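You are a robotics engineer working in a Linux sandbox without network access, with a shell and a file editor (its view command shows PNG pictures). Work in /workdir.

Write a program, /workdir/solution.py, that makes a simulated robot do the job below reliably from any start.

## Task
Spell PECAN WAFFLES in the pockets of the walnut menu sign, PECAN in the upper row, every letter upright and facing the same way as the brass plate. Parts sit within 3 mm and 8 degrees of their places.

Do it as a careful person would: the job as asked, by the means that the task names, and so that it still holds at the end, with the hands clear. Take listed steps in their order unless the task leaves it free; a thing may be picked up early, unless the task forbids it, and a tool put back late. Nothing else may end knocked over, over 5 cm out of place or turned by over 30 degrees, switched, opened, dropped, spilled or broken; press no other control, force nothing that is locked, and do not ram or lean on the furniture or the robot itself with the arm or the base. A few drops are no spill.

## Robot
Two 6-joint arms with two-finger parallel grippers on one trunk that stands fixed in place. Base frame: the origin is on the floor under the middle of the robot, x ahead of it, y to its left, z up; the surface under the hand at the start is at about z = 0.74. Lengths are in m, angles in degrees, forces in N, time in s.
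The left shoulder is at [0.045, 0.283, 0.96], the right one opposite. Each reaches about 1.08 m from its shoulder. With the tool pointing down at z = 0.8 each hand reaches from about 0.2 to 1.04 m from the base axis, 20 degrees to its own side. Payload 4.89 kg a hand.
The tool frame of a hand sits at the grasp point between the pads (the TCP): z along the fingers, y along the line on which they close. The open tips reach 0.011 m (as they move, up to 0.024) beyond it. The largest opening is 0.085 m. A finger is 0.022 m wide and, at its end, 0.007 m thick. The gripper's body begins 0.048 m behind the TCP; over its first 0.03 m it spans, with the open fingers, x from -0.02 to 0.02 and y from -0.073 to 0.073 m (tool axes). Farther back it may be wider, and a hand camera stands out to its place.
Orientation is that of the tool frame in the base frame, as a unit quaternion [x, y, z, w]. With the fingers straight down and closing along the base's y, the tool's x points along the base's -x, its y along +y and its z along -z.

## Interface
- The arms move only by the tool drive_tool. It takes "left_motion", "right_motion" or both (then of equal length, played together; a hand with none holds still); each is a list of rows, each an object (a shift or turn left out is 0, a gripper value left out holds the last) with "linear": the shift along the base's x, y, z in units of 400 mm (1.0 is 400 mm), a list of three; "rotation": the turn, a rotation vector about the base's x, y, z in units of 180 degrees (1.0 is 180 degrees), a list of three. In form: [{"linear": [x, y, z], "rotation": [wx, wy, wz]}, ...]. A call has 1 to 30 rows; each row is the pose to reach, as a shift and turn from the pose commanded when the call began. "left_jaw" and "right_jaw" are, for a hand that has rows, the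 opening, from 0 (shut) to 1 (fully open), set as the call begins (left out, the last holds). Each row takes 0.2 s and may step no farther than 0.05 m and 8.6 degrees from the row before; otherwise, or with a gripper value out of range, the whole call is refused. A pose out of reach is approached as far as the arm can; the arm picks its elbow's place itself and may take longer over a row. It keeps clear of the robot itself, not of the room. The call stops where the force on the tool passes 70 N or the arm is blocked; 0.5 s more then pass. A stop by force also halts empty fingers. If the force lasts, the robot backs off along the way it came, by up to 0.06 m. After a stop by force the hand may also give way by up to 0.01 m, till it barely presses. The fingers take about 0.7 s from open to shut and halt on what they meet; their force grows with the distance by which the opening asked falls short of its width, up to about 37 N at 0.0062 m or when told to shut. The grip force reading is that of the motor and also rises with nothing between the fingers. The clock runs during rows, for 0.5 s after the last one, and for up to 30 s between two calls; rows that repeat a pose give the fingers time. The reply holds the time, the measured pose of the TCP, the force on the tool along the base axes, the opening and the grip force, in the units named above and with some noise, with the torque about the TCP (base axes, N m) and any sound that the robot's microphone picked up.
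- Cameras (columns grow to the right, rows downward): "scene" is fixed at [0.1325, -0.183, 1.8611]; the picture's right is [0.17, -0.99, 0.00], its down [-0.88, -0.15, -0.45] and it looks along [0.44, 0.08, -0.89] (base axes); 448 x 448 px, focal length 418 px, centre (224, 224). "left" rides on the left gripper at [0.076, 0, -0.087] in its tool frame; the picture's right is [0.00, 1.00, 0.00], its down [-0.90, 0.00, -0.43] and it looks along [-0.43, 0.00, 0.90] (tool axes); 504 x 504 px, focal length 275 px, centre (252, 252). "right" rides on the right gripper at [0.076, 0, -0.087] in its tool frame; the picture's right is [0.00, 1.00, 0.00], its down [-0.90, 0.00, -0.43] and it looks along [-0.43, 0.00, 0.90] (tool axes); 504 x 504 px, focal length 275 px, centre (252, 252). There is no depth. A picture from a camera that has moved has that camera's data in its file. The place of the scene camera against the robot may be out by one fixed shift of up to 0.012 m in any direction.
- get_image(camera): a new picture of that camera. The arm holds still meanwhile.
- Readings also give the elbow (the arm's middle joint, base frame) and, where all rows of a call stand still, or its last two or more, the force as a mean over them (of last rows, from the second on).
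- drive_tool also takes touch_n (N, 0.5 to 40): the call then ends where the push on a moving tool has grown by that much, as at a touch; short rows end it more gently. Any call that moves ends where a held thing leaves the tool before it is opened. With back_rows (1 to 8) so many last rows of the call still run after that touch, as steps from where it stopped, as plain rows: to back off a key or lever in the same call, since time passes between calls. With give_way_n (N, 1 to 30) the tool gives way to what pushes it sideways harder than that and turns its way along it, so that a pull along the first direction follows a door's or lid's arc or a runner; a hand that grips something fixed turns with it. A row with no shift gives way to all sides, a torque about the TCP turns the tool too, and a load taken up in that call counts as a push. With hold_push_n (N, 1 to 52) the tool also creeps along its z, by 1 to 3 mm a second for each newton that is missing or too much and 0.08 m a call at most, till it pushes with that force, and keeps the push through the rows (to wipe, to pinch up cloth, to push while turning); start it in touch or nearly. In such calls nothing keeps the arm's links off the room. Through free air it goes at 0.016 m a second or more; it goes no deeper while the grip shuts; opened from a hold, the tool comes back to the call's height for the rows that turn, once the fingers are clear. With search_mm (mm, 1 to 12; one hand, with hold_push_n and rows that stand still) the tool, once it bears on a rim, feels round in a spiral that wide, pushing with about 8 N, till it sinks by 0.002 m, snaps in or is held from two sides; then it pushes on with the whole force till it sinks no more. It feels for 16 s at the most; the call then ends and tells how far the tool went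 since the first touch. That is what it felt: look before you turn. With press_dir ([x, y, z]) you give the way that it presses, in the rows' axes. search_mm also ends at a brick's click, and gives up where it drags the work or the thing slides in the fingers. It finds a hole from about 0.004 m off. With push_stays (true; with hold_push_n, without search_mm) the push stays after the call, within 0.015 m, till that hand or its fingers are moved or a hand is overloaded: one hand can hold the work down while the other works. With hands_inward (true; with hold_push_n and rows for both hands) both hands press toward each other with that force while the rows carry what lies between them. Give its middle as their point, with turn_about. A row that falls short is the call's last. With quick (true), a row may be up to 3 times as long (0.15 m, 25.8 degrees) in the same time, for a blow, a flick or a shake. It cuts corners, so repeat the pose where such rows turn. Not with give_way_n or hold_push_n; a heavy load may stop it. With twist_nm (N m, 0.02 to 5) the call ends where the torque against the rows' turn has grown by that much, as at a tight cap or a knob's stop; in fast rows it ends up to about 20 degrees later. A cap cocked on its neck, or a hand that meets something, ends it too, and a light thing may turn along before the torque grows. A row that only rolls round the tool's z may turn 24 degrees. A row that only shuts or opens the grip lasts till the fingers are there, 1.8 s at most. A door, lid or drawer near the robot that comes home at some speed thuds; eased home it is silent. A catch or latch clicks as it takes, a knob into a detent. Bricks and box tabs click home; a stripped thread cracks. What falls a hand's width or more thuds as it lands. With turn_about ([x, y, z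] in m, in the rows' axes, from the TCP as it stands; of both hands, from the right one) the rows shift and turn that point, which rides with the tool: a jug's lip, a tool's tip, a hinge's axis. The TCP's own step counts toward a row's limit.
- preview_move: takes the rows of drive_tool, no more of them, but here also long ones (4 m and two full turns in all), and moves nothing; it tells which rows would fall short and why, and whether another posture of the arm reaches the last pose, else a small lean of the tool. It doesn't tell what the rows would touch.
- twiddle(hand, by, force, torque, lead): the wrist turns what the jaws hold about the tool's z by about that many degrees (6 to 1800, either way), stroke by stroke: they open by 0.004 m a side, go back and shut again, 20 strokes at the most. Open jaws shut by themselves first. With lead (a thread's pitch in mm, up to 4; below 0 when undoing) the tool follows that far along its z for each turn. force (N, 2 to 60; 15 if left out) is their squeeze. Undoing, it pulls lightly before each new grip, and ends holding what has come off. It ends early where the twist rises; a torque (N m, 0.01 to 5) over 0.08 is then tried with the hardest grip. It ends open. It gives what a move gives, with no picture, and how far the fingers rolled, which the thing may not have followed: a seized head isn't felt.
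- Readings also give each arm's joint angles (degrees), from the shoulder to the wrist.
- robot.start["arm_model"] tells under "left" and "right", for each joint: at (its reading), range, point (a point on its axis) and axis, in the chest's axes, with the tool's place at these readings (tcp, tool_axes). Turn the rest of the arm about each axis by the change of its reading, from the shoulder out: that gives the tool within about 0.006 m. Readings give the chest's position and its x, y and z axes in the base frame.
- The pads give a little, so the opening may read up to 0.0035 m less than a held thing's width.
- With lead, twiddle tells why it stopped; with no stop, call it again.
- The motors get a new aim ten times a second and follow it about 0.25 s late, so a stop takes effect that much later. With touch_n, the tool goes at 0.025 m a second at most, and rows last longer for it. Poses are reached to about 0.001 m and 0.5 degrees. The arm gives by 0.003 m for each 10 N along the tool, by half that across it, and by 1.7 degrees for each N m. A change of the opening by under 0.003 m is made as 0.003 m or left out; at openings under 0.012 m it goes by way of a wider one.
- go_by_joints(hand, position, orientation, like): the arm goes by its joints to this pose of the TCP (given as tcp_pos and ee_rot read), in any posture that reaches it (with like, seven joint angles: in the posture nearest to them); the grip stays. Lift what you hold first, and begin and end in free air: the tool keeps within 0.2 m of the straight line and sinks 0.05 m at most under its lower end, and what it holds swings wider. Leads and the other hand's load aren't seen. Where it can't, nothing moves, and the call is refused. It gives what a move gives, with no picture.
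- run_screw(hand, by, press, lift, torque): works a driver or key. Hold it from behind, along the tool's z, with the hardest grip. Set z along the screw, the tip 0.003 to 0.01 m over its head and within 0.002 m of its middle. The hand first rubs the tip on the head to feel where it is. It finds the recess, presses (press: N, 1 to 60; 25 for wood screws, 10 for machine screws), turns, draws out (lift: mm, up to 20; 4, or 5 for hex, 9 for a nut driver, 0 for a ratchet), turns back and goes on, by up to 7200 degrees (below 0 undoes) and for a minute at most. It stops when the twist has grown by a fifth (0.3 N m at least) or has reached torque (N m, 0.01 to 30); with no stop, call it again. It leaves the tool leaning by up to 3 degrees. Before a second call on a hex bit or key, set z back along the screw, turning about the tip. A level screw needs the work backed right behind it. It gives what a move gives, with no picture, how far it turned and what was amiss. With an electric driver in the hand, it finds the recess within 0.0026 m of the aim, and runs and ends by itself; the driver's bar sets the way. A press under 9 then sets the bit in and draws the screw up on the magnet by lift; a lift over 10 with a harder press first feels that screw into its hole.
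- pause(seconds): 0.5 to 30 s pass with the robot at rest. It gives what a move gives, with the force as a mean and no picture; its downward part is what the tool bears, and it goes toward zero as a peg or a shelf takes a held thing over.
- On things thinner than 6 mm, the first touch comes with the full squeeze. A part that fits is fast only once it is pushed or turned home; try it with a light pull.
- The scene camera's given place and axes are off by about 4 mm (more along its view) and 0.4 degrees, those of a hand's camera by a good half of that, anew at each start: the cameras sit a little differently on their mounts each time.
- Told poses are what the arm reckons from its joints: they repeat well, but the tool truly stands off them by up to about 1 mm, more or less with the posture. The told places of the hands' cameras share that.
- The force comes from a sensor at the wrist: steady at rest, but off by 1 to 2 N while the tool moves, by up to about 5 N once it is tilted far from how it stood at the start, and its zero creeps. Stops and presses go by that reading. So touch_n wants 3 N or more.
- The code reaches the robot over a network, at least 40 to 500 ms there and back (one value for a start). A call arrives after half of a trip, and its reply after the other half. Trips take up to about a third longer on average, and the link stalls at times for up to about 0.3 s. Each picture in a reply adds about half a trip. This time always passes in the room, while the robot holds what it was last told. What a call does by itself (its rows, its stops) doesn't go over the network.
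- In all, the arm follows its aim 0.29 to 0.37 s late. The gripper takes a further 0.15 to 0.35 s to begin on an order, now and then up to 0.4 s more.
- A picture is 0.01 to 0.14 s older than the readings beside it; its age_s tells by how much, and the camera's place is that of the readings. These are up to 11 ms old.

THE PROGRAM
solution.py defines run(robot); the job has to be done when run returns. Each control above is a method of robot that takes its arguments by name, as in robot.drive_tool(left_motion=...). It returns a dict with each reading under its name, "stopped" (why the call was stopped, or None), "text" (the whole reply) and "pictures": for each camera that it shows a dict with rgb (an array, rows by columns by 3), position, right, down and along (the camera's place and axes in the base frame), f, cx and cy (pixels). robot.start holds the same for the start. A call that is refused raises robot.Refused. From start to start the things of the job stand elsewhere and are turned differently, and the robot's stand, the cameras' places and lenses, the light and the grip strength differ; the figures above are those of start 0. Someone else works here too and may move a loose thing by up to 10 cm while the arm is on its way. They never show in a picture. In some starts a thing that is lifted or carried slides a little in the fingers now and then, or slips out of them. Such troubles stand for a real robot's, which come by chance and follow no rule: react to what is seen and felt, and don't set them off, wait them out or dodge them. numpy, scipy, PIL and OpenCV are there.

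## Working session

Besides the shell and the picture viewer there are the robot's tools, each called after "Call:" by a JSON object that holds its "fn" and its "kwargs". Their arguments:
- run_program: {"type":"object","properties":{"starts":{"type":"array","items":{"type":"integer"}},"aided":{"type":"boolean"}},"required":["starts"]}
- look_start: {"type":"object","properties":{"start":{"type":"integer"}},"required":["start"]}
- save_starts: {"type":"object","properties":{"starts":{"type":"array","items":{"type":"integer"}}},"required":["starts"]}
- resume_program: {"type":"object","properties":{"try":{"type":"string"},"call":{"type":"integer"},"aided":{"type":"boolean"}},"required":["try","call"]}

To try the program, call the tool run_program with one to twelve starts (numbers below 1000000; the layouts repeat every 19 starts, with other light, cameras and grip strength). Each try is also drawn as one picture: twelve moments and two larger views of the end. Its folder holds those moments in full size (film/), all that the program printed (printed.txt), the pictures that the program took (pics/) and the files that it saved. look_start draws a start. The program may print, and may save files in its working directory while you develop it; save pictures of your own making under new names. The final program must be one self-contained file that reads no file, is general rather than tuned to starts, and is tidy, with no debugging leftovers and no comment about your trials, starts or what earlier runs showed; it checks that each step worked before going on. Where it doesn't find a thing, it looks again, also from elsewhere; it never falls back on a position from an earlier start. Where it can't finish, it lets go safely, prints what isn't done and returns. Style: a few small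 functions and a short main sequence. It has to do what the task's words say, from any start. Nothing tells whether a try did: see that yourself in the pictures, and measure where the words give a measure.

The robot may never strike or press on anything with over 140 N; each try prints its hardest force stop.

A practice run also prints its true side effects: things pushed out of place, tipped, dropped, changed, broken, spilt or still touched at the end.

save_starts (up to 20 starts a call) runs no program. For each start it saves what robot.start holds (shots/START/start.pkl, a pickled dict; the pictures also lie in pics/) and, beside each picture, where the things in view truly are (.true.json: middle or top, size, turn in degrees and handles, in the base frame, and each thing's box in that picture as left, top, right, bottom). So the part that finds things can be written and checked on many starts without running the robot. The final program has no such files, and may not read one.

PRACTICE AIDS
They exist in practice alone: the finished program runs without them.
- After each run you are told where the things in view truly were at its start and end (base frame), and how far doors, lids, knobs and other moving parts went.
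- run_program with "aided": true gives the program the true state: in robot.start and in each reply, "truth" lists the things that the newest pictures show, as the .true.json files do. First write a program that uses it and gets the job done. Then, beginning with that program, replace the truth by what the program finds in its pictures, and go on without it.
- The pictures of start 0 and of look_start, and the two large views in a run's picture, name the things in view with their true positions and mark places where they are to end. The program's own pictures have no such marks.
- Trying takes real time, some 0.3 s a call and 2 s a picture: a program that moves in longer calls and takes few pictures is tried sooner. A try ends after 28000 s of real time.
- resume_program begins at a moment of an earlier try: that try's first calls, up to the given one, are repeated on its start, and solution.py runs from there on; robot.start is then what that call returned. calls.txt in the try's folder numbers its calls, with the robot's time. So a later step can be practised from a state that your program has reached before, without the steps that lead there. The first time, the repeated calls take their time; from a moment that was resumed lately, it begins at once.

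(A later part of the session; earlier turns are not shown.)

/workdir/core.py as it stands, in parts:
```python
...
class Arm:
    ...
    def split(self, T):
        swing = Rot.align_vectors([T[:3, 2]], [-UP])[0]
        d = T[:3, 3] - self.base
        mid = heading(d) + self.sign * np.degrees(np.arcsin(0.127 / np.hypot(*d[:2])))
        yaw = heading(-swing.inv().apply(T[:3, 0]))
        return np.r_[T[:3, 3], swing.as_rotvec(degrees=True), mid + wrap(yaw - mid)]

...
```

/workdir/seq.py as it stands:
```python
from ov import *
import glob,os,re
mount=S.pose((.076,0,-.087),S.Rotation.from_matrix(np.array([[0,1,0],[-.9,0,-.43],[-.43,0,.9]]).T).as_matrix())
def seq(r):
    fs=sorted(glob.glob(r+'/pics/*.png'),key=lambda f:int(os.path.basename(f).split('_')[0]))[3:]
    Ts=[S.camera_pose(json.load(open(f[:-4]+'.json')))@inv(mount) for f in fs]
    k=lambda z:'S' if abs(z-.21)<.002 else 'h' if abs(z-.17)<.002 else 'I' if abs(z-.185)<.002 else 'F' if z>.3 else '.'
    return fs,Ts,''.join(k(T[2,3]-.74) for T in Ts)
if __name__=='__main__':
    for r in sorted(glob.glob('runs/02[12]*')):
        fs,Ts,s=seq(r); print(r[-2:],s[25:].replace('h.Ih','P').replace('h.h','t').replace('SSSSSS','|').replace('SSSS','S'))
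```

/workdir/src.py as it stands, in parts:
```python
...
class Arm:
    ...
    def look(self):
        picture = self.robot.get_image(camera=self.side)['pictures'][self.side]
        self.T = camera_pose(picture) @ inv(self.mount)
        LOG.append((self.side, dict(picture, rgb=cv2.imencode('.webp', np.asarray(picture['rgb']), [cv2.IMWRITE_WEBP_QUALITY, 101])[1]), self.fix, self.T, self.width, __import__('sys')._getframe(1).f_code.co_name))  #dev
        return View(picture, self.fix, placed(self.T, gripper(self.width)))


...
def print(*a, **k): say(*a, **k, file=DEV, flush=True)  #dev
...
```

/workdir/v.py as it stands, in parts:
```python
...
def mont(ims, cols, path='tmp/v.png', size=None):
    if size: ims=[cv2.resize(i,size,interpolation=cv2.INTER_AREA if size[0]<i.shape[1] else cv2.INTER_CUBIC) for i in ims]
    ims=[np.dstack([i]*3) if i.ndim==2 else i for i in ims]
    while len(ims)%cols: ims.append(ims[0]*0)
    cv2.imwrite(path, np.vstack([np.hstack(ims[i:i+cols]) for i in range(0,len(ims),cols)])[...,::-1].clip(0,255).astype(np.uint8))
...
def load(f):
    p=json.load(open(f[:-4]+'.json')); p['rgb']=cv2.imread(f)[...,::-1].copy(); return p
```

View /workdir/tmp/v.png

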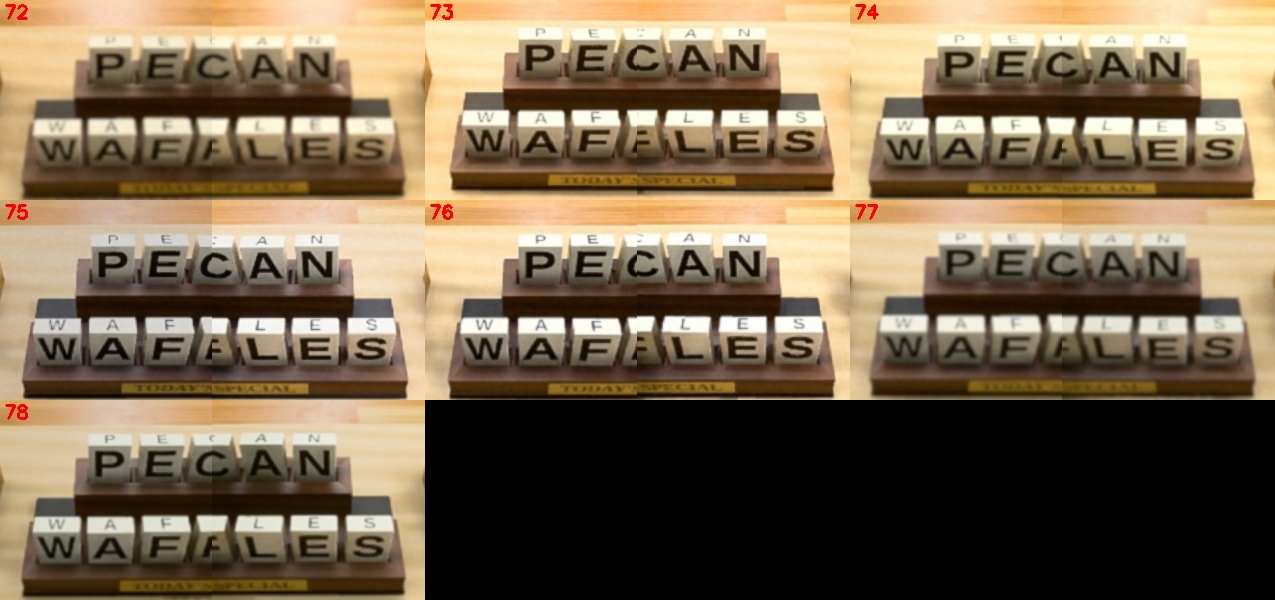

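```bash
cd /workdir && python3 - <<'E'
from seq import *
ims=[]
for r in sorted(glob.glob('runs/02[12]*')):
    fs,Ts,s=seq(r); calls=[l.split() for l in open(r+'/calls.txt')]; gi=[k for k,c in enumerate(calls) if c[3]=='get_image']
    for m in re.finditer('SSSS',s[25:-6]):
        i=m.start()+25; print(r[-2:],i,'calls between',gi[i]-gi[i-1]-1,[round(float(calls[k][1])-float(calls[k-1][1]),1) for k in range(gi[i-1]+1,gi[i])],'from',Ts[i-1][:2,3].round(2),'search at',np.mean([T[:2,3] for T in Ts[i:i+4]],0).round(2))
        for j in (i-1,i+4):
            im=load(fs[j])['rgb']; cv2.putText(im,'%s #%d'%(r[-2:],j),(6,36),0,1.2,(255,0,0),3); ims.append(im)
mont(ims,6,size=(220,220))
E
```

```text
64 68 calls between 8 [1.4, 2.9, 1.6, 2.2, 2.9, 1.0, 2.0, 4.6] from [0.61 0.49] search at [0.59 0.39]
67 66 calls between 3 [2.0, 4.9, 1.1] from [0.67 0.52] search at [0.66 0.47]
69 74 calls between 3 [2.2, 5.2, 3.7] from [ 0.51 -0.52] search at [ 0.47 -0.54]
69 80 calls between 2 [2.6, 2.1] from [ 0.47 -0.54] search at [ 0.47 -0.54]
75 31 calls between 11 [1.8, 3.1, 2.6, 2.3, 3.1, 1.9, 3.0, 1.3, 1.8, 2.3, 2.2] from [0.64 0.05] search at [ 0.47 -0.15]
75 61 calls between 10 [1.9, 3.1, 1.8, 2.5, 5.3, 1.7, 1.3, 1.9, 2.1, 4.4] from [ 0.46 -0.39] search at [ 0.47 -0.15]
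76 73 calls between 2 [2.0, 4.8] from [0.58 0.37] search at [0.58 0.33]
76 96 calls between 9 [1.4, 2.8, 2.3, 2.1, 5.0, 2.0, 1.0, 2.0, 3.5] from [ 0.47 -0.63] search at [ 0.47 -0.29]
76 105 calls between 2 [1.5, 1.8] from [ 0.48 -0.13] search at [ 0.48 -0.13]
```

View /workdir/tmp/v.png

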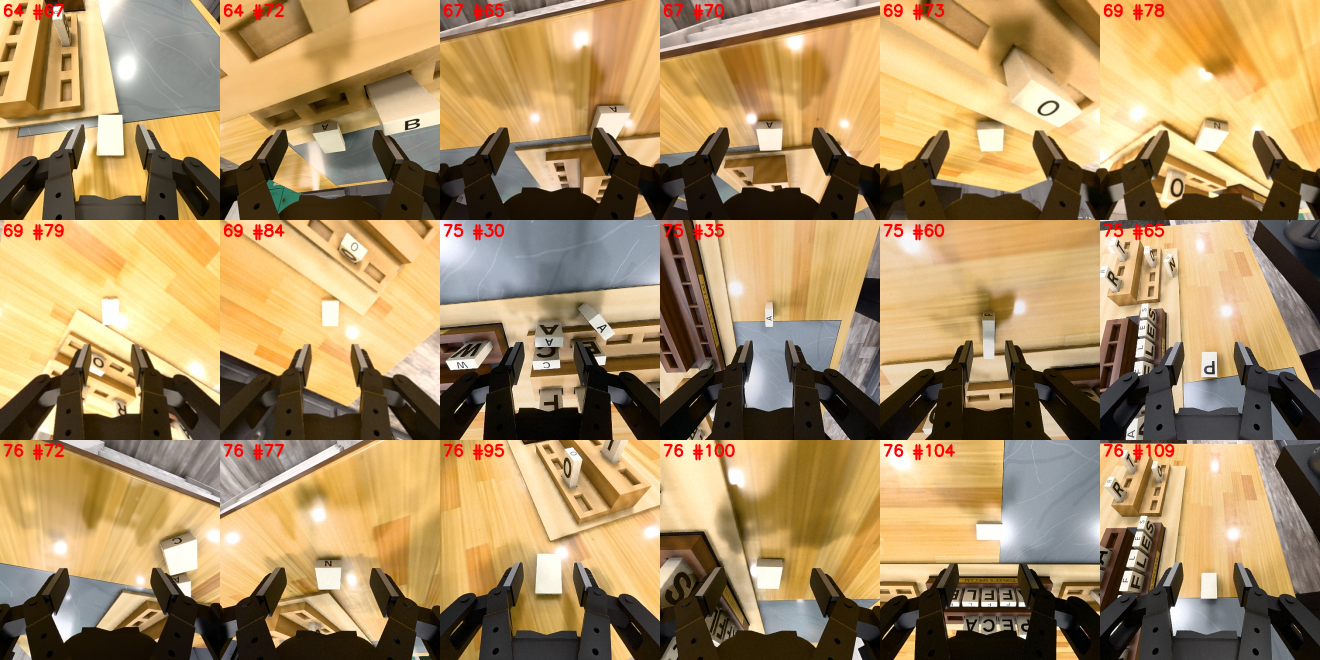

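```bash
cd /workdir && cmp solution.py runs/022_start78/solution.py && cmp solution.py runs/021_start60/solution.py && echo same; grep -nE '#' solution.py | grep -v -- '-----' | cut -c1-150; grep -nE 'open\(|pickle|truth|import' solution.py; python3 - <<'E'
from seq import *
ims=[]
for r in sorted(glob.glob('runs/02[12]*')):
    fs,Ts,s=seq(r)
    for i in range(25,len(s)-6):
        if s[i]=='I' and np.linalg.norm((Ts[i+1]-Ts[i])[:2,3])>.04:
            print(r[-2:],i,end='; '); im=load(fs[i])['rgb'][200:440,132:372].copy(); cv2.putText(im,'%s #%d'%(r[-2:],i),(4,18),0,.6,(255,0,0),2); ims.append(im)
    if r[-2:]=='64': extra=[load(fs[72])['rgb'],load(r+'/pics/000_scene.png')['rgb'],load(fs[s.index('I',25)])['rgb'][200:440,132:372]]
mont(ims+extra,4,size=(300,300))
E
```

```text
same
104:TILE = np.array([0.0071, 0.017, 0.027])  # half sides
105:RELIEF = 0.0012  # how far the letter stands out from a tile's front
107:        box((5.6, 49.6), (-112.2, 112.2), (12, 68))]  # foot, lower row and upper row
109:BASES = [box((-1000, 1000), (-1000, 1000), (-50, 0)), box((-87, 173), (-430, 430), (0, 8))]  # table and board
113:LOOK_HEIGHT, CARRY_HEIGHT, SCAN_HEIGHT = 0.15, 0.185, 0.21  # of the TCP over the table
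182:PALE = np.float32([0.2, 0.3, 0.5])  # parts the tiles from the wood
183:YELLOW = np.float32([-1.2, 2.7, -1.1])  # parts the board from the walnut, in shadow as well
184:ON_THE_LEVEL = (0.005, 0.005, 1e-6, 1e-6, 1e-6, 0.1)  # lets a fit shift and turn a tile, but not lift or tip it
415:        self.looks = []  # where it was examined from
416:        self.failed = []  # the grips that did not take it
417:        self.refused = []  # where it would not go down
9:from collections import namedtuple
10:from itertools import product
12:import cv2
13:import numpy as np
14:from numpy.linalg import inv, norm
15:from scipy.spatial import cKDTree
16:from scipy.spatial.transform import Rotation
60 71; 60 79; 76 35; 
```

View /workdir/tmp/v.png

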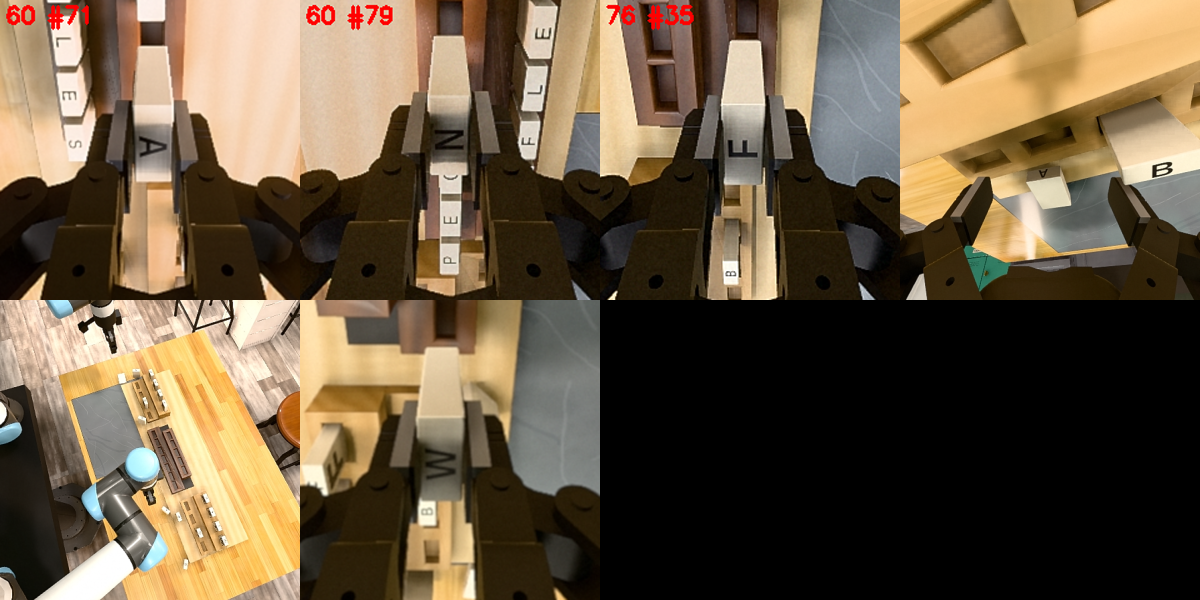

